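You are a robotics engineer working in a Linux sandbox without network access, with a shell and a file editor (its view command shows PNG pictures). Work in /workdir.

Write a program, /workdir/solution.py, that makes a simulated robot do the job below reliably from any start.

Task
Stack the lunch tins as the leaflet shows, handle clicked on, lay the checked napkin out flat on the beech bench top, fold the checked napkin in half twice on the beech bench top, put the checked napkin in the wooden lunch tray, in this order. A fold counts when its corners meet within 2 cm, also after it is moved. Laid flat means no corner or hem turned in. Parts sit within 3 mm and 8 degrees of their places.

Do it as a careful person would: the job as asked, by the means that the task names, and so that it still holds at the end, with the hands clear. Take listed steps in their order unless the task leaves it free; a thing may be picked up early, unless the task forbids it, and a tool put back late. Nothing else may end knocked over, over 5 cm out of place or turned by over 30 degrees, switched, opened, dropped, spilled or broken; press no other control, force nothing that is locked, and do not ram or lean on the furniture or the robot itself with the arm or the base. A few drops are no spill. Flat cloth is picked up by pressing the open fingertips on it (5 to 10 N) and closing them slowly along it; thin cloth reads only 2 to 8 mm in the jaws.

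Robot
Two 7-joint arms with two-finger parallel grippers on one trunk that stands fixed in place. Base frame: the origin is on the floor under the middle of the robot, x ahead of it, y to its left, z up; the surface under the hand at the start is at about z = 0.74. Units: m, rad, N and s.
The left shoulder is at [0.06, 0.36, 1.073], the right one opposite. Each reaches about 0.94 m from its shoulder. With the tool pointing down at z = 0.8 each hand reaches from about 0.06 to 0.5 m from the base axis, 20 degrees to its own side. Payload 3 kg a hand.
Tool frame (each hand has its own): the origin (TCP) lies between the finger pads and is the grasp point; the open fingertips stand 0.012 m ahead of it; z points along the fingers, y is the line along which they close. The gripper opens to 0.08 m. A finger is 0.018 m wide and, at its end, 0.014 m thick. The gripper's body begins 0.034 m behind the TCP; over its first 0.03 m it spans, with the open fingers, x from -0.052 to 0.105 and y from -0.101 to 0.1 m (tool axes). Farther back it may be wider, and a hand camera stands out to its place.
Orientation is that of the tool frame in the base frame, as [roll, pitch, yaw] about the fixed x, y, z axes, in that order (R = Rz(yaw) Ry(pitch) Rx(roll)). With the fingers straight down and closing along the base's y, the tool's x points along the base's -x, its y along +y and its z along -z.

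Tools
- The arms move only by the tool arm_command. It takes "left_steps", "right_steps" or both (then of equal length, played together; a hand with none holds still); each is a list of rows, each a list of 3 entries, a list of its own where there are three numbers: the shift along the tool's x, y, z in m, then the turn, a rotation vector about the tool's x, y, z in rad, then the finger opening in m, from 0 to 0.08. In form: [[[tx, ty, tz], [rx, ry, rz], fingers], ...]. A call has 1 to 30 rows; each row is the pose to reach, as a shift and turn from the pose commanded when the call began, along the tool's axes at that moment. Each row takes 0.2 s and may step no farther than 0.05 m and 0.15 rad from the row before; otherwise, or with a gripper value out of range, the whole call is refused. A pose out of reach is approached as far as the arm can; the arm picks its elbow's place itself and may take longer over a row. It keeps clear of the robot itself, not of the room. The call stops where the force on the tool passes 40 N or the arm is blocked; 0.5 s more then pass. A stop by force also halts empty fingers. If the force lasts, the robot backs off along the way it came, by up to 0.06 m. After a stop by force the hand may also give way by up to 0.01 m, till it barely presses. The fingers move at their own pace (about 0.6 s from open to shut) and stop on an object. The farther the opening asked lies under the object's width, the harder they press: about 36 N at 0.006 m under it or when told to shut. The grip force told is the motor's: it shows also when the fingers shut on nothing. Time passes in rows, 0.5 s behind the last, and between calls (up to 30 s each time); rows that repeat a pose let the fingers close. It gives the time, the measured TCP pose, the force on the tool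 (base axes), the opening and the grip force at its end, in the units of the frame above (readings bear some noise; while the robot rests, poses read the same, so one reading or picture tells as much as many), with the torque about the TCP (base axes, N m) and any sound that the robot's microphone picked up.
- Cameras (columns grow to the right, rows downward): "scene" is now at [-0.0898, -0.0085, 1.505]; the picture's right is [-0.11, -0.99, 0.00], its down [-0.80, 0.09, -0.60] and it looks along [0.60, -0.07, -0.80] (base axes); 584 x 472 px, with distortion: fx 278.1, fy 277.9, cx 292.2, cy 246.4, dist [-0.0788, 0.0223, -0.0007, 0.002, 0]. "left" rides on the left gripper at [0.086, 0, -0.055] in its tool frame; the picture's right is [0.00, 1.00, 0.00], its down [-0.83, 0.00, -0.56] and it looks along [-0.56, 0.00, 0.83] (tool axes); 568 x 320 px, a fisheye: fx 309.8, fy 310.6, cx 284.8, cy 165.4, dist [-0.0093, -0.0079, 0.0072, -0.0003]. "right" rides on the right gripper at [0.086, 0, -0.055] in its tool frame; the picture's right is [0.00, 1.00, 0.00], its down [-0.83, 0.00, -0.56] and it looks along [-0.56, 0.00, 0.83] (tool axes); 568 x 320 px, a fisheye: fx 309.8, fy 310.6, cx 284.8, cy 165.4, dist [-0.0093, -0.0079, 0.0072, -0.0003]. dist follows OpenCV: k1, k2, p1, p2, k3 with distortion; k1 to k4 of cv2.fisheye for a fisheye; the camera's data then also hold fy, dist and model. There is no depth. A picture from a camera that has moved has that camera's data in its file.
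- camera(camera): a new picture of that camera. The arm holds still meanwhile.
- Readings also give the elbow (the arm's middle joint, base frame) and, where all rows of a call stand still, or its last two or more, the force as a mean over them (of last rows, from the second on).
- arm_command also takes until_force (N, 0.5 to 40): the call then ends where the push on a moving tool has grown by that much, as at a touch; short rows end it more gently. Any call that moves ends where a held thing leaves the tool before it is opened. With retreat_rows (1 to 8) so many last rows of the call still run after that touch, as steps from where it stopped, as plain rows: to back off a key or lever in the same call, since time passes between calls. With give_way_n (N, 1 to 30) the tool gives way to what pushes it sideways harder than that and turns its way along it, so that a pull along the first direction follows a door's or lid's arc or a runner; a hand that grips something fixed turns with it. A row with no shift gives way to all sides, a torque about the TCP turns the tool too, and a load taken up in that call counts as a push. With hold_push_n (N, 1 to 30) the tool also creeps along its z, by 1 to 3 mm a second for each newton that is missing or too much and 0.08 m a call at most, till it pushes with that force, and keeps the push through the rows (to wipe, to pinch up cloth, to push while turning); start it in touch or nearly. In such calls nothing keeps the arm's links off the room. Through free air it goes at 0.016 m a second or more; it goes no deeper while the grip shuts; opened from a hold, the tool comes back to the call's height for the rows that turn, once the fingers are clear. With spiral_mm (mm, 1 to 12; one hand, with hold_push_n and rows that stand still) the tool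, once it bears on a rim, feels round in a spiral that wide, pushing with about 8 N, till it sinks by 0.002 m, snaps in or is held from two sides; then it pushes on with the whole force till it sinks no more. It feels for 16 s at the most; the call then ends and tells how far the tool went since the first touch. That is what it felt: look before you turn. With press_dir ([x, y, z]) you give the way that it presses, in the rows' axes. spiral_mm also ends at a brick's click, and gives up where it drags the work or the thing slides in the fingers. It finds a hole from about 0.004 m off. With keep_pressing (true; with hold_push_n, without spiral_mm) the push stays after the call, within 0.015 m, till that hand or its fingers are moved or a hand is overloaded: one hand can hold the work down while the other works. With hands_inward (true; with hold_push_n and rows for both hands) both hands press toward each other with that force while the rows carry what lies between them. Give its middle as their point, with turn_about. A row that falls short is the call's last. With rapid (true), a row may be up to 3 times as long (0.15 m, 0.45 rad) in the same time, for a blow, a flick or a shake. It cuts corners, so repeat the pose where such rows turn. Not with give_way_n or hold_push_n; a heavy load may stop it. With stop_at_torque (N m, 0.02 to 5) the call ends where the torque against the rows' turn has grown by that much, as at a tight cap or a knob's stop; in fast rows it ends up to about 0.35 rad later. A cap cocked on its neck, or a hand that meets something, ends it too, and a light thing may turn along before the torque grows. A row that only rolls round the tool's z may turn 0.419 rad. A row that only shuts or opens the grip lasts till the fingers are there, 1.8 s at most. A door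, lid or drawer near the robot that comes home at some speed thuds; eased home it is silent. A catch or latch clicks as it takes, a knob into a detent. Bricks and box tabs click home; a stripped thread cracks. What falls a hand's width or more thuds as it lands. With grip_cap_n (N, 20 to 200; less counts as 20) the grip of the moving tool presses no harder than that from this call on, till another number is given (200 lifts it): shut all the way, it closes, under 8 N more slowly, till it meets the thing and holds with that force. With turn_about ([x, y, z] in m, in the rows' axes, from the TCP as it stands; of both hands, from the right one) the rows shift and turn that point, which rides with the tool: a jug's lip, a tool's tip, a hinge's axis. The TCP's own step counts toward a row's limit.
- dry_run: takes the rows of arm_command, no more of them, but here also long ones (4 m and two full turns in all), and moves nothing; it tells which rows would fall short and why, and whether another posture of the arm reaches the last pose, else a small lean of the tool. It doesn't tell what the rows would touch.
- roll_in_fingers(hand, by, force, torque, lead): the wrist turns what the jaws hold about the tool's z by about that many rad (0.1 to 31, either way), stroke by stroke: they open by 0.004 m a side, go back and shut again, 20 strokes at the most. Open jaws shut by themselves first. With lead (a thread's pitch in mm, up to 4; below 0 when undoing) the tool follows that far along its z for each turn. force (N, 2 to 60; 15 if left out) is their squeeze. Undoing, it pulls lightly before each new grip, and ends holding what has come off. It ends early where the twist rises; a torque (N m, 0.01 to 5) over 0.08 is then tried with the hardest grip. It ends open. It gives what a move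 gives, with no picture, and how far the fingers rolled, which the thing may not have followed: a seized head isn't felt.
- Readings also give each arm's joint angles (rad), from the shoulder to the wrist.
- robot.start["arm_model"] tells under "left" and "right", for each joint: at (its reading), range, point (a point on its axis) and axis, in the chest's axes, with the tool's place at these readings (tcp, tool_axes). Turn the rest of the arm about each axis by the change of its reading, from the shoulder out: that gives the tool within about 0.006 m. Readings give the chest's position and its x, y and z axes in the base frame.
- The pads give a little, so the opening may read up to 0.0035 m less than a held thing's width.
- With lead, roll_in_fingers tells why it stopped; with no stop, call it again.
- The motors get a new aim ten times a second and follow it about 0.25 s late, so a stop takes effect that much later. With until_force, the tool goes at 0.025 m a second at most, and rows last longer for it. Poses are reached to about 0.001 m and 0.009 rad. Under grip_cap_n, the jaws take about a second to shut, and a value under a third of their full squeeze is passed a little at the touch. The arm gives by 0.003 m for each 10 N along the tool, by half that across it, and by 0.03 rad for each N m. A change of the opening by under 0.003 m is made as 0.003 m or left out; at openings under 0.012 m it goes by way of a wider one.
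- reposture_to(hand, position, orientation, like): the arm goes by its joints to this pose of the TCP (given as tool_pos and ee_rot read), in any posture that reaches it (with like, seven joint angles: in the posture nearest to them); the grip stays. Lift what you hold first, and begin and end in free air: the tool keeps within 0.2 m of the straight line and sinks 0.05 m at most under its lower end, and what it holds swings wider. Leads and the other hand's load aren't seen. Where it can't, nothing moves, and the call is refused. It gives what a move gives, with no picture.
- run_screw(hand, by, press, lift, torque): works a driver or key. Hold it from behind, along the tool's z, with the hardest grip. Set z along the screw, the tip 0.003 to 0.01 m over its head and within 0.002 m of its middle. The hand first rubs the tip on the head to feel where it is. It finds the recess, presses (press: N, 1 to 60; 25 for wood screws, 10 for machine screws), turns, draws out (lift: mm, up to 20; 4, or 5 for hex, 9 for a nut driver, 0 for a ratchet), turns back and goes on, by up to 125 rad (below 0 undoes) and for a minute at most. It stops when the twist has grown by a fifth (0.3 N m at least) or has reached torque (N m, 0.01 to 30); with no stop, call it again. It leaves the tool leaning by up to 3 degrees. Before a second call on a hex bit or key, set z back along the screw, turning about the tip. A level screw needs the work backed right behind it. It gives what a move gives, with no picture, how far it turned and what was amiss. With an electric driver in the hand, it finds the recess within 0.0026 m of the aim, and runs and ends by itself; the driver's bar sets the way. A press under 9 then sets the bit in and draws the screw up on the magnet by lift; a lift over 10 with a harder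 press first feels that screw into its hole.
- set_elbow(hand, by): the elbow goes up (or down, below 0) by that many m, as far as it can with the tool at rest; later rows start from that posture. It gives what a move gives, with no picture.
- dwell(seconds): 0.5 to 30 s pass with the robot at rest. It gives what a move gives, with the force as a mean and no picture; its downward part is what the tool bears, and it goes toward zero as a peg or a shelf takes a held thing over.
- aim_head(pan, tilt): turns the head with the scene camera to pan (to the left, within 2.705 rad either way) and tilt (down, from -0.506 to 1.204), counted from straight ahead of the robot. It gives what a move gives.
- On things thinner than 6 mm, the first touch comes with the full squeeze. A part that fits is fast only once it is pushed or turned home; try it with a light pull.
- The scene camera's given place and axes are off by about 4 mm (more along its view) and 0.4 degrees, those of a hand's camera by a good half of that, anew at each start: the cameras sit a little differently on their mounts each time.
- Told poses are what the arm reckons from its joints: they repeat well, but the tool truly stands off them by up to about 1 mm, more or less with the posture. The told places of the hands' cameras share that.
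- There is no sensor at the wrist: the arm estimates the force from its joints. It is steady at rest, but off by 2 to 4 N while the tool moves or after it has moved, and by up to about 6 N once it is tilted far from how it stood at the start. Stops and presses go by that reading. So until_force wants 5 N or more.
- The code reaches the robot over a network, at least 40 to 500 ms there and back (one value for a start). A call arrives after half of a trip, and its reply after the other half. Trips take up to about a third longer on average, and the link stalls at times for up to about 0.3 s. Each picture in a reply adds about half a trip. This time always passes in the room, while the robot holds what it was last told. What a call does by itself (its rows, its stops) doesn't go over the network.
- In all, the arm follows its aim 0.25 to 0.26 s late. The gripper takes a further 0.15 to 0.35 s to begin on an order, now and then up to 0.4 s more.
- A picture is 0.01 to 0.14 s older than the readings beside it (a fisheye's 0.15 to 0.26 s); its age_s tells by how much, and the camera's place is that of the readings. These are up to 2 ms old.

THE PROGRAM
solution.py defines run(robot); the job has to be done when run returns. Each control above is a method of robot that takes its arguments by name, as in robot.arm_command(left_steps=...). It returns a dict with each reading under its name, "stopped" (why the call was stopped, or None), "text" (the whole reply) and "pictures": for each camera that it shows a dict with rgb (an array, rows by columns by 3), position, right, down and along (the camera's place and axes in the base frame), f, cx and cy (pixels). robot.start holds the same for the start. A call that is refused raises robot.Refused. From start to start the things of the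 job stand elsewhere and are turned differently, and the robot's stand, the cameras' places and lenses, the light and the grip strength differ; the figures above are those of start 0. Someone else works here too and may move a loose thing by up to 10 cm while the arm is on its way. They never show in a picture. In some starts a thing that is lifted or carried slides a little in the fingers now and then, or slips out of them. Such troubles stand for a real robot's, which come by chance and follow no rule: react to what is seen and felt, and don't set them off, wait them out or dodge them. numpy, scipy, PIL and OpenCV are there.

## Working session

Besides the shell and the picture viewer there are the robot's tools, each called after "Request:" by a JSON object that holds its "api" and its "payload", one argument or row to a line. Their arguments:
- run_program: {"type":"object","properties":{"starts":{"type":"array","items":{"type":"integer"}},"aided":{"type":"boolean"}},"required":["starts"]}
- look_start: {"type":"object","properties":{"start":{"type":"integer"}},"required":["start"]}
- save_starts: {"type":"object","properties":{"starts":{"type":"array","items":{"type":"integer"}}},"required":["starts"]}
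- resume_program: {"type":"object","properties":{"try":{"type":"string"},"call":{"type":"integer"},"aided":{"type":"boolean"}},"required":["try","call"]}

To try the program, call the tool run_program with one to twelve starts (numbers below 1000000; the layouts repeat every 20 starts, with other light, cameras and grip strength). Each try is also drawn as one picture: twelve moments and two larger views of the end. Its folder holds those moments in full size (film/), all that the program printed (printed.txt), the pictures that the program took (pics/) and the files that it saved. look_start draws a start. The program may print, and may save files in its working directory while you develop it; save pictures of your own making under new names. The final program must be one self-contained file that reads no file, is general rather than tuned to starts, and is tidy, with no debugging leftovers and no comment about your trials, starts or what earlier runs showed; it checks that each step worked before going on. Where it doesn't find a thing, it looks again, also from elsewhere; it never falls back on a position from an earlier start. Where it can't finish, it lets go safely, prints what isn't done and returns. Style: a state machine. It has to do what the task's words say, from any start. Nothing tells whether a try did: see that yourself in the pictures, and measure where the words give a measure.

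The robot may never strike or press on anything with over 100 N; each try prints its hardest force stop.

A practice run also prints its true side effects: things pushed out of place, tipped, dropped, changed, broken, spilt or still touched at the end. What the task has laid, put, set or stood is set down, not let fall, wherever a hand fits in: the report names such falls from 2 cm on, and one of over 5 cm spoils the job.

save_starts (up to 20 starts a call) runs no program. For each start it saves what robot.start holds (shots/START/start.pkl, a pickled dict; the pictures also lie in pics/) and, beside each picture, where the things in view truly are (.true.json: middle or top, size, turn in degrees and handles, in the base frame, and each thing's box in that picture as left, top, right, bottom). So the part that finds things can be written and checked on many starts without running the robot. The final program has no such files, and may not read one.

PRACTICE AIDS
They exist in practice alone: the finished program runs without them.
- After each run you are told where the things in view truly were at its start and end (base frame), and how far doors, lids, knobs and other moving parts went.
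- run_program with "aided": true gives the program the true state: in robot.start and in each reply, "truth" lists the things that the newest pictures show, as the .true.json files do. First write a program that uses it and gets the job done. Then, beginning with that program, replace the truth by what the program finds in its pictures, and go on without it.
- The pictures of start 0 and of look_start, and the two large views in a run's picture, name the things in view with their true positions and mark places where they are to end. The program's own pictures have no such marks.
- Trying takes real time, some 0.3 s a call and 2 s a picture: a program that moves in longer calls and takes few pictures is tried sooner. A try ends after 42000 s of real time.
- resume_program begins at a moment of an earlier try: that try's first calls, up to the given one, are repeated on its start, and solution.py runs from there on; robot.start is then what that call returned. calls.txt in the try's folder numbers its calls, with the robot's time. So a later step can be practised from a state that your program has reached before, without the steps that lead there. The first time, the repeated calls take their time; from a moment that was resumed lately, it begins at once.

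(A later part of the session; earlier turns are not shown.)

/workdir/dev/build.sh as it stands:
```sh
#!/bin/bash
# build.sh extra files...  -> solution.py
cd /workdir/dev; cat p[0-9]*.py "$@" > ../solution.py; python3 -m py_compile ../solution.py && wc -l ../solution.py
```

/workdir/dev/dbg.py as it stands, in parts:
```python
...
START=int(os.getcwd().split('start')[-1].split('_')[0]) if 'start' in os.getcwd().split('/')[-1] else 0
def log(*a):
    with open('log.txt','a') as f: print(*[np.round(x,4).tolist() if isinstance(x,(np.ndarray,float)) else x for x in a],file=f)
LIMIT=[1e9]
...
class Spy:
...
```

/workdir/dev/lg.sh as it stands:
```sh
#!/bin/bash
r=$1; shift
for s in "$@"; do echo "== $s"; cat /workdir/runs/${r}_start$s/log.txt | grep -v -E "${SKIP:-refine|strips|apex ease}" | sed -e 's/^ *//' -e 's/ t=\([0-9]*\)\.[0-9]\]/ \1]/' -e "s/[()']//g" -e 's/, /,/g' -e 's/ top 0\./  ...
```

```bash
        return "fold_twice"

    def fold_twice(self):
        self.napkin.fold_twice()
        self.done = 3
        return "fetch_tray"

    def fetch_tray(self):
        self.tray.slide(self.napkin.berth)
        return "fill_tray"

    def fill_tray(self):
        self.napkin.put_in_tray()
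        self.done = 4
        return "return_tray"

    def return_tray(self):
        self.tray.slide(self.tray.home)
        self.tray.locate()
        return "check" if self.tray.stands_at(self.tray.home) else "return_tray"

    def check(self):
        self.napkin.check_in_tray()
        self.done = 5
        return "finish"

    def recover(self, state):
        """Free the hands after a step that did not work, and name the state to go on with."""
        if state == "stack_tins" and self.tins.carrying:
            self.tins.set_down()
        if state in ("flatten", "fold_once", "fold_twice", "fill_tray", "check"):
            self.napkin.let_go()
            return "park_tray"
        return state

    def finish(self):
        if self.tray and self.tray.home and not self.tray.stands_at(self.tray.home):
            step_aside(self.arms)
            self.tray.slide(self.tray.home)
        step_aside(self.arms)

    def run(self):
        troubles = (Trouble, self.robot.Refused)
        state = "look_round"
        while state != "finish":
            self.visits[state] = self.visits.get(state, 0) + 1
            if self.visits[state] > self.TRIES.get(state, 14):
                break
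            try:
                log('##', state, self.arms.reading["t"])
                state = getattr(self, state)()
            except troubles as trouble:
                print(f"{state}: {str(trouble)[:90]}")
                log('TROUBLE', str(trouble)[:100], [l[:150] for l in self.arms.reading['text'].split('\n') if 'reach' in l])
                for _ in range(3):
                    with suppress(*troubles):
                        state = self.recover(state)
                        break
        with suppress(*troubles):
            self.finish()
        print("done" if self.done == len(self.TASKS) else "not done: " + "; ".join(self.TASKS[self.done:]))


def run(robot):
    Job(robot).run()
E
sed -i 's/^from dataclasses import dataclass, replace/from contextlib import suppress\nfrom dataclasses import dataclass, replace/' dev/p1_core.py
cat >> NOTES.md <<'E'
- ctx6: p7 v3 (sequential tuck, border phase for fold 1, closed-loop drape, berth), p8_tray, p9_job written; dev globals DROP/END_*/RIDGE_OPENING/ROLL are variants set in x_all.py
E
cd dev; cat > t_plan2.py <<'E'
from tl import *
import tl,time
def lg(*a):
    if 'plan' in a[0] or 'berth' in a[0]: print(a[0].strip()[0],*[np.round(x,3) if np.ndim(x) else '%.3g'%x for x in a[1:]],end=' |')
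tl.log=lg
for s in map(int,sys.argv[1:]):
    st=pickle.load(open('../shots/%d/start.pkl'%s,'rb')); T={t['name']:t for t in __import__('json').load(open(glob.glob('../shots/%d/pics/*scene*.true.json'%s)[0]))['things']}
    room=find_room(View(st['pictures']['scene']))
    c=T.get('green lunch carrier'); bx,by=T['beech bench top']['top'][:2]; xy=np.array(c['centre'][:2]) if c else vec(bx-.25,by+.3)
    room.posts=np.vstack([room.posts,vec(xy,0.048,0.917),vec(xy+(0,.056),.008,.914),vec(xy-(0,.056),.008,.914)])
    room.tray=Square(vec(room.near + 0.185, room.right + 0.14), 0.0, TRAY_HALF)
    t0=time.time(); print(s,end=': '); N=Napkin(None,room); N.lay=lambda l,h=None:None
    N.plan_lay(Lay(N.site + (0.006, 0), np.radians(80), -1, .42, 0.235, CLOSE_PITCH),0.37,[-1],0.1); N.spread(1,.31)
    N.plan_lay(Lay(N.site, np.radians(160), 1, .30, 0.16), NAPKIN, [1, -1], 0.2, then=lambda lay:room.ease(N.edge_grips(*lay.corners(NAPKIN, -heading(nearest_angle(lay.angle, 0))))[0]))
    N.plan_drape(); print('%.0fs'%(time.time()-t0))
E
python3 t_plan2.py 0 2 6 8 10 15 17 18 | tr -s ' ' | sed 's/0\././g'
```

```text
0: b [ .44 -.385] 0 .02 |p [ .511 -.148] 82.9 -1 .0232 |p [ .565 -.148] 84.2 1 .0208 |p [ .565 -.148] 149 1 .0339 |p [ .525 -.073] 90 1 .0228 |1s
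2: b [ .485 -.355] 0 .0218 |p [ .566 -.2 ] 80 -1 .0127 |p [ .58 -.12] 113 1 .00473 |p [ .56 -.18] 149 1 .0195 |p [ .54 -.075] 113 1 .0269 |7s
6: b [ .44 -.34] 0 .0265 |p [ .571 -.064] 80 -1 .0204 |p [ .565 -.064] 90 1 .0247 |p [ .565 -.064] 160 1 .0235 |p [.575 .036] 90 1 .0324 |0s
8: b [ .47 -.37] 0 .0206 |p [ .578 -.212] 82.9 -1 .0232 |p [ .572 -.212] 96.4 1 .0223 |p [ .572 -.172] 149 1 .0242 |p [ .582 -.112] 90 1 .0231 |1s
10: b [ .47 -.295] .2 .0201 |p [ .491 -.1 ] 82.9 -1 .0196 |p [ .565 -.12 ] 91.1 1 .0214 |p [ .565 -.12 ] 154 1 .0239 |p [ .5 -.02] 113 1 .0265 |3s
15: b [ .44 -.325] 0 .0201 |p [ .511 -.048] 80 -1 .0202 |p [ .565 -.048] 90 1 .0217 |p [ .565 -.048] 160 1 .0228 |p [.525 .027] 90 1 .0315 |1s
17: b [ .47 -.385] 0 .0226 |p [ .574 -.16 ] 82.9 -1 .0232 |p [ .568 -.16 ] 93.4 1 .0229 |p [ .568 -.16 ] 149 1 .0291 |p [ .578 -.06 ] 90 1 .022 |0s
18: b [ .44 -.385] 0 .02 |p [ .531 -.216] 82.9 -1 .0215 |p [ .545 -.196] 116 1 .0213 |p [ .545 -.176] 154 1 .00112 |p [ .525 -.131] 101 1 .0203 |5s
```

```bash
cd /workdir/dev; cat > x_all.py <<'E'
ROLL=1 if START//20%2 else -1
def tr(a,*ks):
    T=a.robot.truth
    log('     ',*['%s %s %d/%d'%(k,np.int32(np.round(np.array(t['centre'])*1000)).tolist(),t['yaw'],t['tilt']) for k in ks for n,t in T.items() if k in n and 'prep' not in n and (k!='red' or 'red en' in n)])
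class TinJob(Job):
    def park_tray(s):
        tr(s.arms,'green','yellow','red','lid','handle'); log(s.arms.reading['left_joint angles']); return 'finish'
def run(robot):
    LIMIT[0]=260
    try: TinJob(Spy(robot)).run()
    except Quit: pass
E
./build.sh dbg.py x_all.py; cd ..; python3 -m pyflakes solution.py 2>&1 | head; python3 -c "import solution"
```

```text
1903 ../solution.py
python3.13: No module named pyflakes
```

Request:
{"api": "run_program", "payload": {
  "starts": [4,24,17,14,2,5,1,15,10,18,7,12],
  "aided": true
}}

```text
start 4: the program ran to its end; ended at 260 s after 143 calls; force stops 0; side effects: none; picture: runs/026_start4/film.png
truly, at the start (base frame, m): green lunch carrier middle [0.425, 0.158, 0.831], turned -90.0 degrees; yellow enamel tin middle [0.4, 0.322, 0.774], turned -90.0 degrees; red enamel tin middle [0.53, 0.322, 0.774], turned -90.0 degrees; white enamel lid middle [0.555, 0.158, 0.767], turned -90.0 degrees; wooden carrier handle middle [0.675, 0.388, 0.749], turned 89.0 degrees; checked napkin middle [0.54, -0.131, 0.77], its own corners [[0.574, -0.149, 0.741], [0.527, -0.256, 0.741], [0.601, -0.135, 0.786], [0.466, 0.006, 0.768]], 20% lying open; beech bench top top [0.68, -0.13, 0.74], turned -90.0 degrees; lunch tray top [0.456, -0.398, 0.745], turned -103.0 degrees; wooden lunch tray middle [0.456, -0.398, 0.755], turned -103.0 degrees; lunch tins leaflet middle [0.899, 0.227, 0.873], turned -99.0 degrees; brown prep board middle [0.495, 0.24, 0.746], turned -90.0 degrees
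truly, at the end (base frame, m): green lunch carrier middle [0.425, 0.158, 0.831], turned -91.0 degrees; yellow enamel tin middle [0.426, 0.157, 0.809], turned -91.0 degrees; red enamel tin middle [0.425, 0.157, 0.849], turned -91.0 degrees; white enamel lid middle [0.525, 0.147, 0.767], turned -81.0 degrees; wooden carrier handle middle [0.675, 0.388, 0.749], turned 89.0 degrees; checked napkin middle [0.54, -0.131, 0.77], its own corners [[0.574, -0.149, 0.741], [0.527, -0.256, 0.741], [0.601, -0.135, 0.786], [0.466, 0.006, 0.768]], 20% lying open; beech bench top top [0.68, -0.13, 0.74], turned -90.0 degrees; lunch tray top [0.456, -0.398, 0.745], turned -103.0 degrees; brown prep board middle [0.495, 0.24, 0.746], turned -90.0 degrees; lunch tins leaflet middle [0.899, 0.227, 0.873], turned -99.0 degrees; wooden lunch tray middle [0.456, -0.398, 0.755], turned -103.0 degrees
stack_tins: stopped in row 8 (left hand): the held thing left the tool; the commanded pose is now the 
time limit

start 24: the program ran to its end; ended at 262 s after 148 calls; force stops 0; side effects: lunch lid is still touched; picture: runs/026_start24/film.png
truly, at the start (base frame, m): green lunch carrier middle [0.425, 0.158, 0.831], turned -90.0 degrees; yellow enamel tin middle [0.4, 0.322, 0.774], turned -90.0 degrees; red enamel tin middle [0.53, 0.322, 0.774], turned -90.0 degrees; white enamel lid middle [0.555, 0.158, 0.767], turned -90.0 degrees; wooden carrier handle middle [0.675, 0.388, 0.749], turned 89.0 degrees; checked napkin middle [0.54, -0.131, 0.77], its own corners [[0.574, -0.149, 0.741], [0.527, -0.256, 0.741], [0.601, -0.135, 0.786], [0.466, 0.006, 0.768]], 20% lying open; beech bench top top [0.68, -0.13, 0.74], turned -90.0 degrees; lunch tray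 top [0.456, -0.398, 0.745], turned -103.0 degrees; wooden lunch tray middle [0.456, -0.398, 0.755], turned -103.0 degrees; brown prep board middle [0.495, 0.24, 0.746], turned -90.0 degrees; lunch tins leaflet middle [0.899, 0.227, 0.873], turned -99.0 degrees
truly, at the end (base frame, m): green lunch carrier middle [0.426, 0.158, 0.831], turned -91.0 degrees; yellow enamel tin middle [0.426, 0.158, 0.809], turned -91.0 degrees; red enamel tin middle [0.426, 0.157, 0.849], turned -91.0 degrees; white enamel lid middle [0.555, 0.165, 0.798], turned -83.0 degrees; wooden carrier handle middle [0.675, 0.388, 0.749], turned 89.0 degrees; checked napkin middle [0.54, -0.131, 0.77], its own corners [[0.574, -0.149, 0.741], [0.527, -0.256, 0.741], [0.601, -0.135, 0.786], [0.466, 0.006, 0.768]], 20% lying open; beech bench top top [0.68, -0.13, 0.74], turned -90.0 degrees; lunch tray top [0.456, -0.398, 0.745], turned -103.0 degrees; brown prep board middle [0.495, 0.24, 0.746], turned -90.0 degrees; lunch tins leaflet middle [0.899, 0.227, 0.873], turned -99.0 degrees; wooden lunch tray middle [0.456, -0.398, 0.755], turned -103.0 degrees
time limit

start 17: the program ran to its end; ended at 261 s after 130 calls; force stops 0; side effects: lunch lid is still touched; picture: runs/026_start17/film.png
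truly, at the start (base frame, m): green lunch carrier middle [0.475, 0.208, 0.831], turned -90.0 degrees; yellow enamel tin middle [0.45, 0.372, 0.774], turned -90.0 degrees; red enamel tin middle [0.58, 0.372, 0.774], turned -90.0 degrees; white enamel lid middle [0.605, 0.208, 0.767], turned -90.0 degrees; wooden carrier handle middle [0.71, 0.435, 0.759], turned -6.0 degrees; checked napkin middle [0.589, -0.078, 0.769], its own corners [[0.627, -0.094, 0.741], [0.568, -0.186, 0.74], [0.641, -0.068, 0.795], [0.518, 0.058, 0.772]], 19% lying open; beech bench top top [0.73, -0.08, 0.74], turned -90.0 degrees; lunch tray top [0.522, -0.345, 0.745], turned -65.0 degrees; brown prep board middle [0.545, 0.29, 0.746], turned -90.0 degrees; wooden lunch tray middle [0.522, -0.345, 0.755], turned -65.0 degrees; lunch tins leaflet middle [0.956, 0.276, 0.873], turned -85.0 degrees
truly, at the end (base frame, m): green lunch carrier middle [0.475, 0.208, 0.831], turned -91.0 degrees; yellow enamel tin middle [0.476, 0.209, 0.809], turned -91.0 degrees; red enamel tin middle [0.475, 0.208, 0.849], turned -91.0 degrees; white enamel lid middle [0.472, 0.207, 0.931], turned -20.0 degrees; wooden carrier handle middle [0.71, 0.435, 0.759], turned -6.0 degrees; checked napkin middle [0.589, -0.078, 0.769], its own corners [[0.627, -0.094, 0.741], [0.568, -0.186, 0.74], [0.641, -0.068, 0.795], [0.518, 0.058, 0.772]], 19% lying open; beech bench top top [0.73, -0.08, 0.74], turned -90.0 degrees; lunch tray top [0.522, -0.345, 0.745], turned -65.0 degrees; brown prep board middle [0.545, 0.29, 0.746], turned -90.0 degrees; wooden lunch tray middle [0.522, -0.345, 0.755], turned -65.0 degrees
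time limit

start 14: the program ran to its end; ended at 263 s after 116 calls; force stops 1, the hardest at 40 N; side effects: none; picture: runs/026_start14/film.png
truly, at the start (base frame, m): green lunch carrier middle [0.425, 0.258, 0.831], turned -90.0 degrees; yellow enamel tin middle [0.4, 0.422, 0.774], turned -90.0 degrees; red enamel tin middle [0.53, 0.422, 0.774], turned -90.0 degrees; white enamel lid middle [0.555, 0.258, 0.767], turned -90.0 degrees; wooden carrier handle middle [0.654, 0.326, 0.76], turned 104.0 degrees; checked napkin middle [0.54, -0.031, 0.77], its own corners [[0.574, -0.049, 0.741], [0.527, -0.156, 0.741], [0.601, -0.035, 0.786], [0.466, 0.106, 0.768]], 20% lying open; beech bench top top [0.68, -0.03, 0.74], turned -90.0 degrees; lunch tray top [0.459, -0.387, 0.745], turned -98.0 degrees; brown prep board middle [0.495, 0.34, 0.746], turned -90.0 degrees; wooden lunch tray middle [0.459, -0.387, 0.755], turned -98.0 degrees; lunch tins leaflet middle [0.899, 0.214, 0.873], turned -87.0 degrees; oblong dish middle [0.71, -0.46, 0.75], turned -90.0 degrees; olive soap middle [0.79, -0.46, 0.754], turned -90.0 degrees
truly, at the end (base frame, m): green lunch carrier middle [0.426, 0.259, 0.831], turned -91.0 degrees; yellow enamel tin middle [0.426, 0.26, 0.809], turned -91.0 degrees; red enamel tin middle [0.426, 0.26, 0.849], turned -91.0 degrees; white enamel lid middle [0.56, 0.249, 0.767], turned -80.0 degrees; wooden carrier handle middle [0.654, 0.326, 0.76], turned 104.0 degrees; checked napkin middle [0.54, -0.031, 0.77], its own corners [[0.574, -0.049, 0.741], [0.527, -0.156, 0.741], [0.601, -0.035, 0.786], [0.466, 0.106, 0.768]], 20% lying open; beech bench top top [0.68, -0.03, 0.74], turned -90.0 degrees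; lunch tray top [0.459, -0.387, 0.745], turned -98.0 degrees; brown prep board middle [0.495, 0.34, 0.746], turned -90.0 degrees; lunch tins leaflet middle [0.899, 0.214, 0.873], turned -87.0 degrees; wooden lunch tray middle [0.459, -0.387, 0.755], turned -98.0 degrees
time limit

start 2: the program ran to its end; ended at 261 s after 146 calls; force stops 0; side effects: none; picture: runs/026_start2/film.png
truly, at the start (base frame, m): green lunch carrier middle [0.475, 0.181, 0.831], turned -91.0 degrees; yellow enamel tin middle [0.452, 0.345, 0.774], turned -91.0 degrees; red enamel tin middle [0.582, 0.343, 0.774], turned -91.0 degrees; white enamel lid middle [0.605, 0.179, 0.767], turned -91.0 degrees; wooden carrier handle middle [0.705, 0.379, 0.76], turned -100.0 degrees; checked napkin middle [0.599, -0.127, 0.767], its own corners [[0.626, -0.131, 0.741], [0.565, -0.235, 0.741], [0.661, -0.127, 0.769], [0.559, 0.03, 0.774]], 19% lying open; beech bench top top [0.73, -0.13, 0.74], turned -90.0 degrees; lunch tray top [0.516, -0.381, 0.745], turned -73.0 degrees; wooden lunch tray middle [0.516, -0.381, 0.755], turned -73.0 degrees; brown prep board middle [0.546, 0.262, 0.746], turned -91.0 degrees; lunch tins leaflet middle [0.883, 0.221, 0.873], turned -104.0 degrees
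truly, at the end (base frame, m): green lunch carrier middle [0.45, 0.194, 0.831], turned -92.0 degrees; yellow enamel tin middle [0.45, 0.194, 0.809], turned -92.0 degrees; red enamel tin middle [0.45, 0.194, 0.849], turned -92.0 degrees; white enamel lid middle [0.596, 0.191, 0.767], turned -80.0 degrees; wooden carrier handle middle [0.705, 0.379, 0.76], turned -100.0 degrees; checked napkin middle [0.599, -0.127, 0.767], its own corners [[0.626, -0.131, 0.741], [0.565, -0.235, 0.741], [0.661, -0.127, 0.769], [0.559, 0.03, 0.774]], 19% lying open; beech bench top top [0.73, -0.13, 0.74], turned -90.0 degrees; lunch tray top [0.516, -0.381, 0.745], turned -73.0 degrees; brown prep board middle [0.546, 0.262, 0.746], turned -91.0 degrees; lunch tins leaflet middle [0.883, 0.221, 0.873], turned -104.0 degrees; wooden lunch tray middle [0.516, -0.381, 0.755], turned -73.0 degrees; brass samovar foot middle [0.61, 0.098, 0.366], turned -90.0 degrees; copper drip bowl middle [0.505, 0.212, 0.353], turned -90.0 degrees
time limit

start 5: the program ran to its end; ended at 265 s after 124 calls; force stops 0; side effects: lunch tin yellow is still touched; lunch tin red is still touched; picture: runs/026_start5/film.png
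truly, at the start (base frame, m): green lunch carrier middle [0.426, 0.211, 0.831], turned -89.0 degrees; yellow enamel tin middle [0.399, 0.375, 0.774], turned -89.0 degrees; red enamel tin middle [0.529, 0.377, 0.774], turned -89.0 degrees; white enamel lid middle [0.556, 0.213, 0.767], turned -89.0 degrees; wooden carrier handle middle [0.647, 0.412, 0.76], turned -82.0 degrees; checked napkin middle [0.54, -0.081, 0.77], its own corners [[0.574, -0.099, 0.741], [0.527, -0.206, 0.741], [0.601, -0.085, 0.786], [0.466, 0.056, 0.768]], 20% lying open; beech bench top top [0.68, -0.08, 0.74], turned -90.0 degrees; lunch tray top [0.482, -0.365, 0.745], turned -80.0 degrees; wooden lunch tray middle [0.482, -0.365, 0.755], turned -80.0 degrees; brown prep board middle [0.495, 0.294, 0.746], turned -89.0 degrees
truly, at the end (base frame, m): green lunch carrier middle [0.426, 0.211, 0.831], turned -89.0 degrees; yellow enamel tin middle [0.432, 0.367, 0.775], turned -84.0 degrees; red enamel tin middle [0.527, 0.374, 0.775], turned -94.0 degrees; white enamel lid middle [0.556, 0.213, 0.767], turned -89.0 degrees; wooden carrier handle middle [0.647, 0.412, 0.76], turned -82.0 degrees; checked napkin middle [0.54, -0.081, 0.77], its own corners [[0.574, -0.099, 0.741], [0.527, -0.206, 0.741], [0.601, -0.085, 0.786], [0.466, 0.056, 0.768]], 20% lying open; beech bench top top [0.68, -0.08, 0.74], turned -90.0 degrees; lunch tray top [0.482, -0.365, 0.745], turned -80.0 degrees; brown prep board middle [0.495, 0.294, 0.746], turned -89.0 degrees; wooden lunch tray middle [0.482, -0.365, 0.755], turned -80.0 degrees; lunch tins leaflet middle [0.9, 0.24, 0.873], turned -95.0 degrees; brass urn lid middle [0.48, 0.402, 0.357], turned -90.0 degrees
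stack_tins: stopped in row 3 (left hand): the held thing left the tool; the commanded pose is now the 
stack_tins: stopped in row 5 (left hand): the held thing left the tool; the commanded pose is now the 
time limit

start 1: the program ran to its end; ended at 262 s after 145 calls; force stops 0; side effects: lunch lid is still touched; picture: runs/026_start1/film.png
truly, at the start (base frame, m): green lunch carrier middle [0.41, 0.26, 0.831], turned -91.0 degrees; yellow enamel tin middle [0.387, 0.424, 0.774], turned -91.0 degrees; red enamel tin middle [0.517, 0.422, 0.774], turned -91.0 degrees; white enamel lid middle [0.54, 0.258, 0.767], turned -91.0 degrees; wooden carrier handle middle [0.614, 0.414, 0.76], turned -91.0 degrees; checked napkin middle [0.54, -0.031, 0.77], its own corners [[0.574, -0.049, 0.741], [0.527, -0.156, 0.741], [0.601, -0.035, 0.786], [0.466, 0.106, 0.768]], 20% lying open; beech bench top top [0.68, -0.03, 0.74], turned -90.0 degrees; lunch tray top [0.461, -0.307, 0.745], turned -91.0 degrees; wooden lunch tray middle [0.461, -0.307, 0.755], turned -91.0 degrees; brown prep board middle [0.481, 0.341, 0.746], turned -91.0 degrees; oblong dish middle [0.71, -0.46, 0.75], turned -90.0 degrees
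truly, at the end (base frame, m): green lunch carrier middle [0.41, 0.26, 0.831], turned -92.0 degrees; yellow enamel tin middle [0.409, 0.261, 0.809], turned -92.0 degrees; red enamel tin middle [0.41, 0.26, 0.849], turned -92.0 degrees; white enamel lid middle [0.548, 0.236, 0.767], turned -80.0 degrees; wooden carrier handle middle [0.614, 0.414, 0.76], turned -91.0 degrees; checked napkin middle [0.54, -0.031, 0.77], its own corners [[0.574, -0.049, 0.741], [0.527, -0.156, 0.741], [0.601, -0.035, 0.786], [0.466, 0.106, 0.768]], 20% lying open; beech bench top top [0.68, -0.03, 0.74], turned -90.0 degrees; lunch tray top [0.461, -0.307, 0.745], turned -91.0 degrees; brown prep board middle [0.481, 0.341, 0.746], turned -91.0 degrees; lunch tins leaflet middle [0.884, 0.343, 0.873], turned -85.0 degrees; copper drip bowl middle [0.455, 0.312, 0.353], turned -90.0 degrees; wooden lunch tray middle [0.461, -0.307, 0.755], turned -91.0 degrees; green prep board middle [0.565, 0.197, 0.345], turned -90.0 degrees
stack_tins: stopped in row 5 (left hand): the held thing left the tool; the commanded pose is now the 
time limit

start 15: the program ran to its end; ended at 261 s after 135 calls; force stops 0; side effects: none; picture: runs/026_start15/film.png
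truly, at the start (base frame, m): green lunch carrier middle [0.38, 0.333, 0.831], turned -92.0 degrees; yellow enamel tin middle [0.361, 0.498, 0.774], turned -92.0 degrees; red enamel tin middle [0.491, 0.493, 0.774], turned -92.0 degrees; white enamel lid middle [0.51, 0.328, 0.767], turned -92.0 degrees; wooden carrier handle middle [0.588, 0.482, 0.76], turned -92.0 degrees; checked napkin middle [0.49, 0.019, 0.77], its own corners [[0.524, 0.001, 0.741], [0.477, -0.106, 0.741], [0.551, 0.015, 0.786], [0.416, 0.156, 0.768]], 20% lying open; beech bench top top [0.63, 0.02, 0.74], turned -90.0 degrees; lunch tray top [0.432, -0.259, 0.745], turned -76.0 degrees; brown prep board middle [0.453, 0.412, 0.746], turned -92.0 degrees; lunch tins leaflet middle [0.822, 0.377, 0.873], turned -81.0 degrees; olive soap middle [0.74, -0.41, 0.754], turned -90.0 degrees; wooden lunch tray middle [0.432, -0.259, 0.755], turned -76.0 degrees; oblong dish middle [0.66, -0.41, 0.75], turned -90.0 degrees
truly, at the end (base frame, m): green lunch carrier middle [0.381, 0.334, 0.831], turned -93.0 degrees; yellow enamel tin middle [0.38, 0.334, 0.809], turned -93.0 degrees; red enamel tin middle [0.38, 0.334, 0.849], turned -93.0 degrees; white enamel lid middle [0.381, 0.334, 0.883], turned -61.0 degrees; wooden carrier handle middle [0.588, 0.482, 0.76], turned -92.0 degrees; checked napkin middle [0.49, 0.019, 0.77], its own corners [[0.524, 0.001, 0.741], [0.477, -0.106, 0.741], [0.551, 0.015, 0.786], [0.416, 0.156, 0.768]], 20% lying open; beech bench top top [0.63, 0.02, 0.74], turned -90.0 degrees; lunch tray top [0.432, -0.259, 0.745], turned -76.0 degrees; brown prep board middle [0.453, 0.412, 0.746], turned -92.0 degrees; lunch tins leaflet middle [0.822, 0.377, 0.873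], turned -81.0 degrees
stack_tins: the stack is not to be seen
stack_tins: the stack is not to be seen
stack_tins: the stack is not to be seen
stack_tins: the stack is not to be seen
time limit

start 10: the program ran to its end; ended at 262 s after 121 calls; force stops 4, the hardest at 210 N; side effects: none; picture: runs/026_start10/film.png
truly, at the start (base frame, m): green lunch carrier middle [0.339, 0.278, 0.831], turned -87.0 degrees; yellow enamel tin middle [0.305, 0.441, 0.774], turned -87.0 degrees; red enamel tin middle [0.435, 0.448, 0.774], turned -87.0 degrees; white enamel lid middle [0.468, 0.285, 0.767], turned -87.0 degrees; wooden carrier handle middle [0.554, 0.426, 0.76], turned -92.0 degrees; checked napkin middle [0.44, -0.031, 0.77], its own corners [[0.474, -0.049, 0.741], [0.427, -0.156, 0.741], [0.501, -0.035, 0.786], [0.366, 0.106, 0.768]], 20% lying open; beech bench top top [0.58, -0.03, 0.74], turned -90.0 degrees; lunch tray top [0.359, -0.342, 0.745], turned -98.0 degrees; brown prep board middle [0.404, 0.364, 0.746], turned -87.0 degrees; lunch tins leaflet middle [0.776, 0.318, 0.873], turned -79.0 degrees; wooden lunch tray middle [0.359, -0.342, 0.755], turned -98.0 degrees; oblong dish middle [0.61, -0.46, 0.75], turned -90.0 degrees; olive soap middle [0.69, -0.46, 0.754], turned -90.0 degrees
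truly, at the end (base frame, m): green lunch carrier middle [0.339, 0.278, 0.831], turned -87.0 degrees; yellow enamel tin middle [0.338, 0.278, 0.809], turned -87.0 degrees; red enamel tin middle [0.472, 0.29, 0.774], turned -146.0 degrees; white enamel lid middle [0.472, 0.29, 0.806], turned -74.0 degrees; wooden carrier handle middle [0.554, 0.426, 0.76], turned -92.0 degrees; checked napkin middle [0.44, -0.031, 0.77], its own corners [[0.474, -0.049, 0.741], [0.427, -0.156, 0.741], [0.501, -0.035, 0.786], [0.366, 0.106, 0.768]], 20% lying open; beech bench top top [0.58, -0.03, 0.74], turned -90.0 degrees; lunch tray top [0.359, -0.342, 0.745], turned -98.0 degrees; brown prep board middle [0.404, 0.364, 0.746], turned -87.0 degrees; lunch tins leaflet middle [0.776, 0.318, 0.873], turned -79.0 degrees; oblong dish middle [0.61, -0.46, 0.75], turned -90.0 degrees; wooden lunch tray middle [0.359, -0.342, 0.755], turned -98.0 degrees
stack_tins: stopped in row 16 (left hand): the force on the tool passed its limit at 210 N (the readin
stack_tins: the red part is not to be seen
stack_tins: the red part is not to be seen
stack_tins: the red part is not to be seen
stack_tins: the red part is not to be seen
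stack_tins: the red part is not to be seen
stack_tins: the red part is not to be seen
stack_tins: the red part is not to be seen
time limit

start 18: the program ran to its end; ended at 262 s after 128 calls; force stops 0; side effects: none; picture: runs/026_start18/film.png
truly, at the start (base frame, m): green lunch carrier middle [0.38, 0.133, 0.831], turned -99.0 degrees; yellow enamel tin middle [0.38, 0.299, 0.774], turned -99.0 degrees; red enamel tin middle [0.508, 0.279, 0.774], turned -99.0 degrees; white enamel lid middle [0.508, 0.113, 0.767], turned -99.0 degrees; wooden carrier handle middle [0.603, 0.257, 0.76], turned -99.0 degrees; checked napkin middle [0.49, -0.181, 0.77], its own corners [[0.524, -0.199, 0.741], [0.477, -0.306, 0.741], [0.551, -0.185, 0.786], [0.416, -0.044, 0.768]], 20% lying open; beech bench top top [0.63, -0.18, 0.74], turned -90.0 degrees; lunch tray top [0.387, -0.536, 0.745], turned -95.0 degrees; brown prep board middle [0.461, 0.203, 0.746], turned -99.0 degrees; wooden lunch tray middle [0.387, -0.536, 0.755], turned -95.0 degrees; lunch tins leaflet middle [0.874, 0.17, 0.873], turned -93.0 degrees
truly, at the end (base frame, m): green lunch carrier middle [0.378, 0.134, 0.831], turned -99.0 degrees; yellow enamel tin middle [0.378, 0.134, 0.809], turned -133.0 degrees; red enamel tin middle [0.506, 0.116, 0.774], turned -159.0 degrees; white enamel lid middle [0.506, 0.117, 0.806], turned -99.0 degrees; wooden carrier handle middle [0.604, 0.257, 0.76], turned -98.0 degrees; checked napkin middle [0.49, -0.181, 0.77], its own corners [[0.524, -0.199, 0.741], [0.477, -0.306, 0.741], [0.551, -0.185, 0.786], [0.416, -0.044, 0.768]], 20% lying open; beech bench top top [0.63, -0.18, 0.74], turned -90.0 degrees; lunch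 tray top [0.387, -0.536, 0.745], turned -95.0 degrees; brown prep board middle [0.461, 0.203, 0.746], turned -99.0 degrees; wooden lunch tray middle [0.387, -0.536, 0.755], turned -95.0 degrees
stack_tins: stopped in row 5 (left hand): the held thing left the tool; the commanded pose is now the 
stack_tins: stopped in row 4 (left hand): the held thing left the tool; the commanded pose is now the 
stack_tins: the red part is not to be seen
stack_tins: the red part is not to be seen
stack_tins: the red part is not to be seen
stack_tins: the red part is not to be seen
time limit

start 7: the program ran to its end; ended at 262 s after 144 calls; force stops 0; side effects: lunch lid is still touched; picture: runs/026_start7/film.png
truly, at the start (base frame, m): green lunch carrier middle [0.422, 0.166, 0.831], turned -94.0 degrees; yellow enamel tin middle [0.407, 0.331, 0.774], turned -94.0 degrees; red enamel tin middle [0.537, 0.323, 0.774], turned -94.0 degrees; white enamel lid middle [0.551, 0.158, 0.767], turned -94.0 degrees; wooden carrier handle middle [0.648, 0.299, 0.76], turned -94.0 degrees; checked napkin middle [0.54, -0.131, 0.77], its own corners [[0.574, -0.149, 0.741], [0.527, -0.256, 0.741], [0.601, -0.135, 0.786], [0.466, 0.006, 0.768]], 20% lying open; beech bench top top [0.68, -0.13, 0.74], turned -90.0 degrees; lunch tray top [0.44, -0.491, 0.745], turned -82.0 degrees; brown prep board middle [0.497, 0.243, 0.746], turned -94.0 degrees; lunch tins leaflet middle [0.949, 0.153, 0.873], turned -92.0 degrees; wooden lunch tray middle [0.44, -0.491, 0.755], turned -82.0 degrees; oblong dish middle [0.71, -0.56, 0.75], turned -90.0 degrees
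truly, at the end (base frame, m): green lunch carrier middle [0.42, 0.165, 0.831], turned -94.0 degrees; yellow enamel tin middle [0.42, 0.165, 0.809], turned -94.0 degrees; red enamel tin middle [0.42, 0.165, 0.849], turned -94.0 degrees; white enamel lid middle [0.573, 0.214, 0.767], turned -93.0 degrees; wooden carrier handle middle [0.649, 0.299, 0.76], turned -94.0 degrees; checked napkin middle [0.54, -0.131, 0.77], its own corners [[0.574, -0.149, 0.741], [0.527, -0.256, 0.741], [0.601, -0.135, 0.786], [0.466, 0.006, 0.768]], 20% lying open; beech bench top top [0.68, -0.13, 0.74], turned -90.0 degrees; lunch tray top [0.44, -0.491, 0.745], turned -82.0 degrees; brown prep board middle [0.497, 0.243, 0.746], turned -94.0 degrees; lunch tins leaflet middle [0.949, 0.153, 0.873], turned -92.0 degrees; wooden lunch tray middle [0.44, -0.491, 0.755], turned -82.0 degrees; copper drip bowl middle [0.455, 0.212, 0.353], turned -90.0 degrees
time limit

start 12: the program ran to its end; ended at 263 s after 133 calls; force stops 0; side effects: none; picture: runs/026_start12/film.png
truly, at the start (base frame, m): green lunch carrier middle [0.491, 0.247, 0.831], turned -89.0 degrees; yellow enamel tin middle [0.462, 0.41, 0.774], turned -89.0 degrees; red enamel tin middle [0.592, 0.413, 0.774], turned -89.0 degrees; white enamel lid middle [0.621, 0.25, 0.767], turned -89.0 degrees; wooden carrier handle middle [0.689, 0.409, 0.76], turned -89.0 degrees; checked napkin middle [0.591, -0.078, 0.768], its own corners [[0.624, -0.098, 0.74], [0.57, -0.19, 0.741], [0.64, -0.076, 0.782], [0.575, 0.037, 0.774]], 16% lying open; beech bench top top [0.73, -0.08, 0.74], turned -90.0 degrees; lunch tray top [0.531, -0.352, 0.745], turned -64.0 degrees; brown prep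 board middle [0.559, 0.33, 0.746], turned -89.0 degrees; lunch tins leaflet middle [0.866, 0.293, 0.873], turned -85.0 degrees; wooden lunch tray middle [0.531, -0.352, 0.755], turned -64.0 degrees
truly, at the end (base frame, m): green lunch carrier middle [0.49, 0.247, 0.831], turned -88.0 degrees; yellow enamel tin middle [0.491, 0.246, 0.809], turned -88.0 degrees; red enamel tin middle [0.49, 0.247, 0.849], turned -89.0 degrees; white enamel lid middle [0.49, 0.246, 0.882], turned -81.0 degrees; wooden carrier handle middle [0.689, 0.409, 0.76], turned -89.0 degrees; checked napkin middle [0.591, -0.078, 0.768], its own corners [[0.624, -0.098, 0.74], [0.57, -0.19, 0.741], [0.64, -0.076, 0.782], [0.575, 0.037, 0.774]], 16% lying open; beech bench top top [0.73, -0.08, 0.74], turned -90.0 degrees; lunch tray top [0.531, -0.352, 0.745], turned -64.0 degrees; brown prep board middle [0.559, 0.33, 0.746], turned -89.0 degrees; lunch tins leaflet middle [0.866, 0.293, 0.873], turned -85.0 degrees; wooden lunch tray middle [0.531, -0.352, 0.755], turned -64.0 degrees
stack_tins: the stack is not to be seen
stack_tins: the stack is not to be seen
time limit
```

```bash
cd /workdir
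SKIP="##|has grown|grew|touch" W=120 dev/lg.sh 026 12 | head -48; SKIP="##|has grown|grew|touch" W=120 dev/lg.sh 026 10 | head -30
```

```text
== 12
survey 0 [491.9174,245.8721,749.194] -88.5936
located yellow [462.8727,408.5701,795.1806] -88.6003 -88.6461
jaws 0.0036 0.7896
held [2.2091,-0.7748,-1.4298] [-0.1106,-0.2479,2.2518] 0.5789
below [-0.3332,0.2669,0.0001] 0.547
[16 34] stopped in row 11 left hand: the force on the tool changed by as much as was asked; the 
down 1.2539
survey 1 [491.4699,245.5823,749.3173] -88.513
located red [592.5661,412.2976,795.0727] -88.6546 -88.6722
jaws 0.0036 0.7903
held [1.9036,-1.2105,-1.9127] [-0.12,-0.3543,0.2355] 0.5993
below [0.419,-0.0569,0.0] 0.5417
[29 55] stopped in row 7 left hand: the force on the tool changed by as much as was asked; the c
down 0.9305
survey 2 [490.7548,245.3633,749.2575] -87.6147
located lid [620.7614,247.8511,760.891] 0.0014 -158.7549
jaws 0.0171 0.7789
held [1.4956,-0.1607,-1.5282] [0.3735,-0.6445,0.0072] 0.4151
[42 78] stopped in row 5 left hand: the force on the tool changed by as much as was asked; the c
survey 2 [490.5768,245.4382,749.216] -87.6795
located lid [638.0669,314.8695,760.8877] 0.0001 -90.0
jaws 0.0169 0.7785
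held [1.5762,-0.1273,-1.0363] [0.1541,-0.744,0.0007] 0.399
[59 108] stopped in row 4 left hand: the force on the tool changed by as much as was asked; the c
survey 2 [490.5906,245.531,749.1397] -87.6145
located lid [638.6153,314.8498,760.2796] -0.0013 -90.0
jaws 0.0169 0.7786
held [1.8802,-0.5017,-1.736] [0.5229,-0.6459,0.0102] 0.4244
below [0.5206,-0.2422,0.0001] 0.5527
[72 127] stopped in row 3 left hand: the force on the tool changed by as much as was asked; the c
down 2.3115
TROUBLE the stack is not to be seen []
TROUBLE the stack is not to be seen []
== 10
survey 0 [339.488,275.6951,750.0288] -87.241
located yellow [306.3075,439.0538,793.954] -87.12 -87.0093
jaws 0.0036 0.7905
held [1.3999,-1.6106,-2.7703] [-0.2744,-0.6717,1.763] 0.5938
below [-0.142,0.2258,0.0001] 0.54
[16 30] stopped in row 11 left hand: the force on the tool changed by as much as was asked; the 
down 0.1187
survey 1 [339.7166,276.3991,749.9545] -87.4289
located red [435.1611,445.6528,795.2366] -87.0987 -87.1753
jaws 0.0036 0.7896
held [1.6148,-1.7427,-1.0451] [-0.3905,-0.5163,3.0095] 0.6053
below [-0.098,-0.1521,0.0001] 0.5412
[29 49] stopped in row 7 left hand: the force on the tool changed by as much as was asked; the c
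down 0.4865
survey 2 [339.1156,276.3376,749.381] -87.3262
located lid [468.3901,285.1879,760.8831] -0.0011 -158.7549
jaws 0.0173 0.7786
held [0.6261,-0.1938,-1.1322] [0.387,0.0892,0.0033] 0.4382
below [0.9899,0.2571,0.0001] 0.5224
[42 69] stopped in row 3 left hand: the force on the tool changed by as much as was asked; the c
down 3.9905
held [0.1554,-0.6065,-1.0744] [-0.9474,0.8444,-0.0071] 0.59
below [0.5562,0.8377,-0.0] 0.3267
[45 75] stopped in row 16 left hand: the force on the tool passed its limit at 210 N the readin
TROUBLE stopped in row 16 left hand: the force on the tool passed its limit at 210 N the readings are fro []
[46 78] stopped in row 10 left hand: the force on the tool passed its limit at 84 N the reading
[47 81] stopped in row 10 left hand: the force on the tool passed its limit at 189 N the readin
[48 84] stopped in row 10 left hand: the force on the tool passed its limit at 152 N the readin
survey 1 [339.7704,275.7348,749.2266] -87.1661
```

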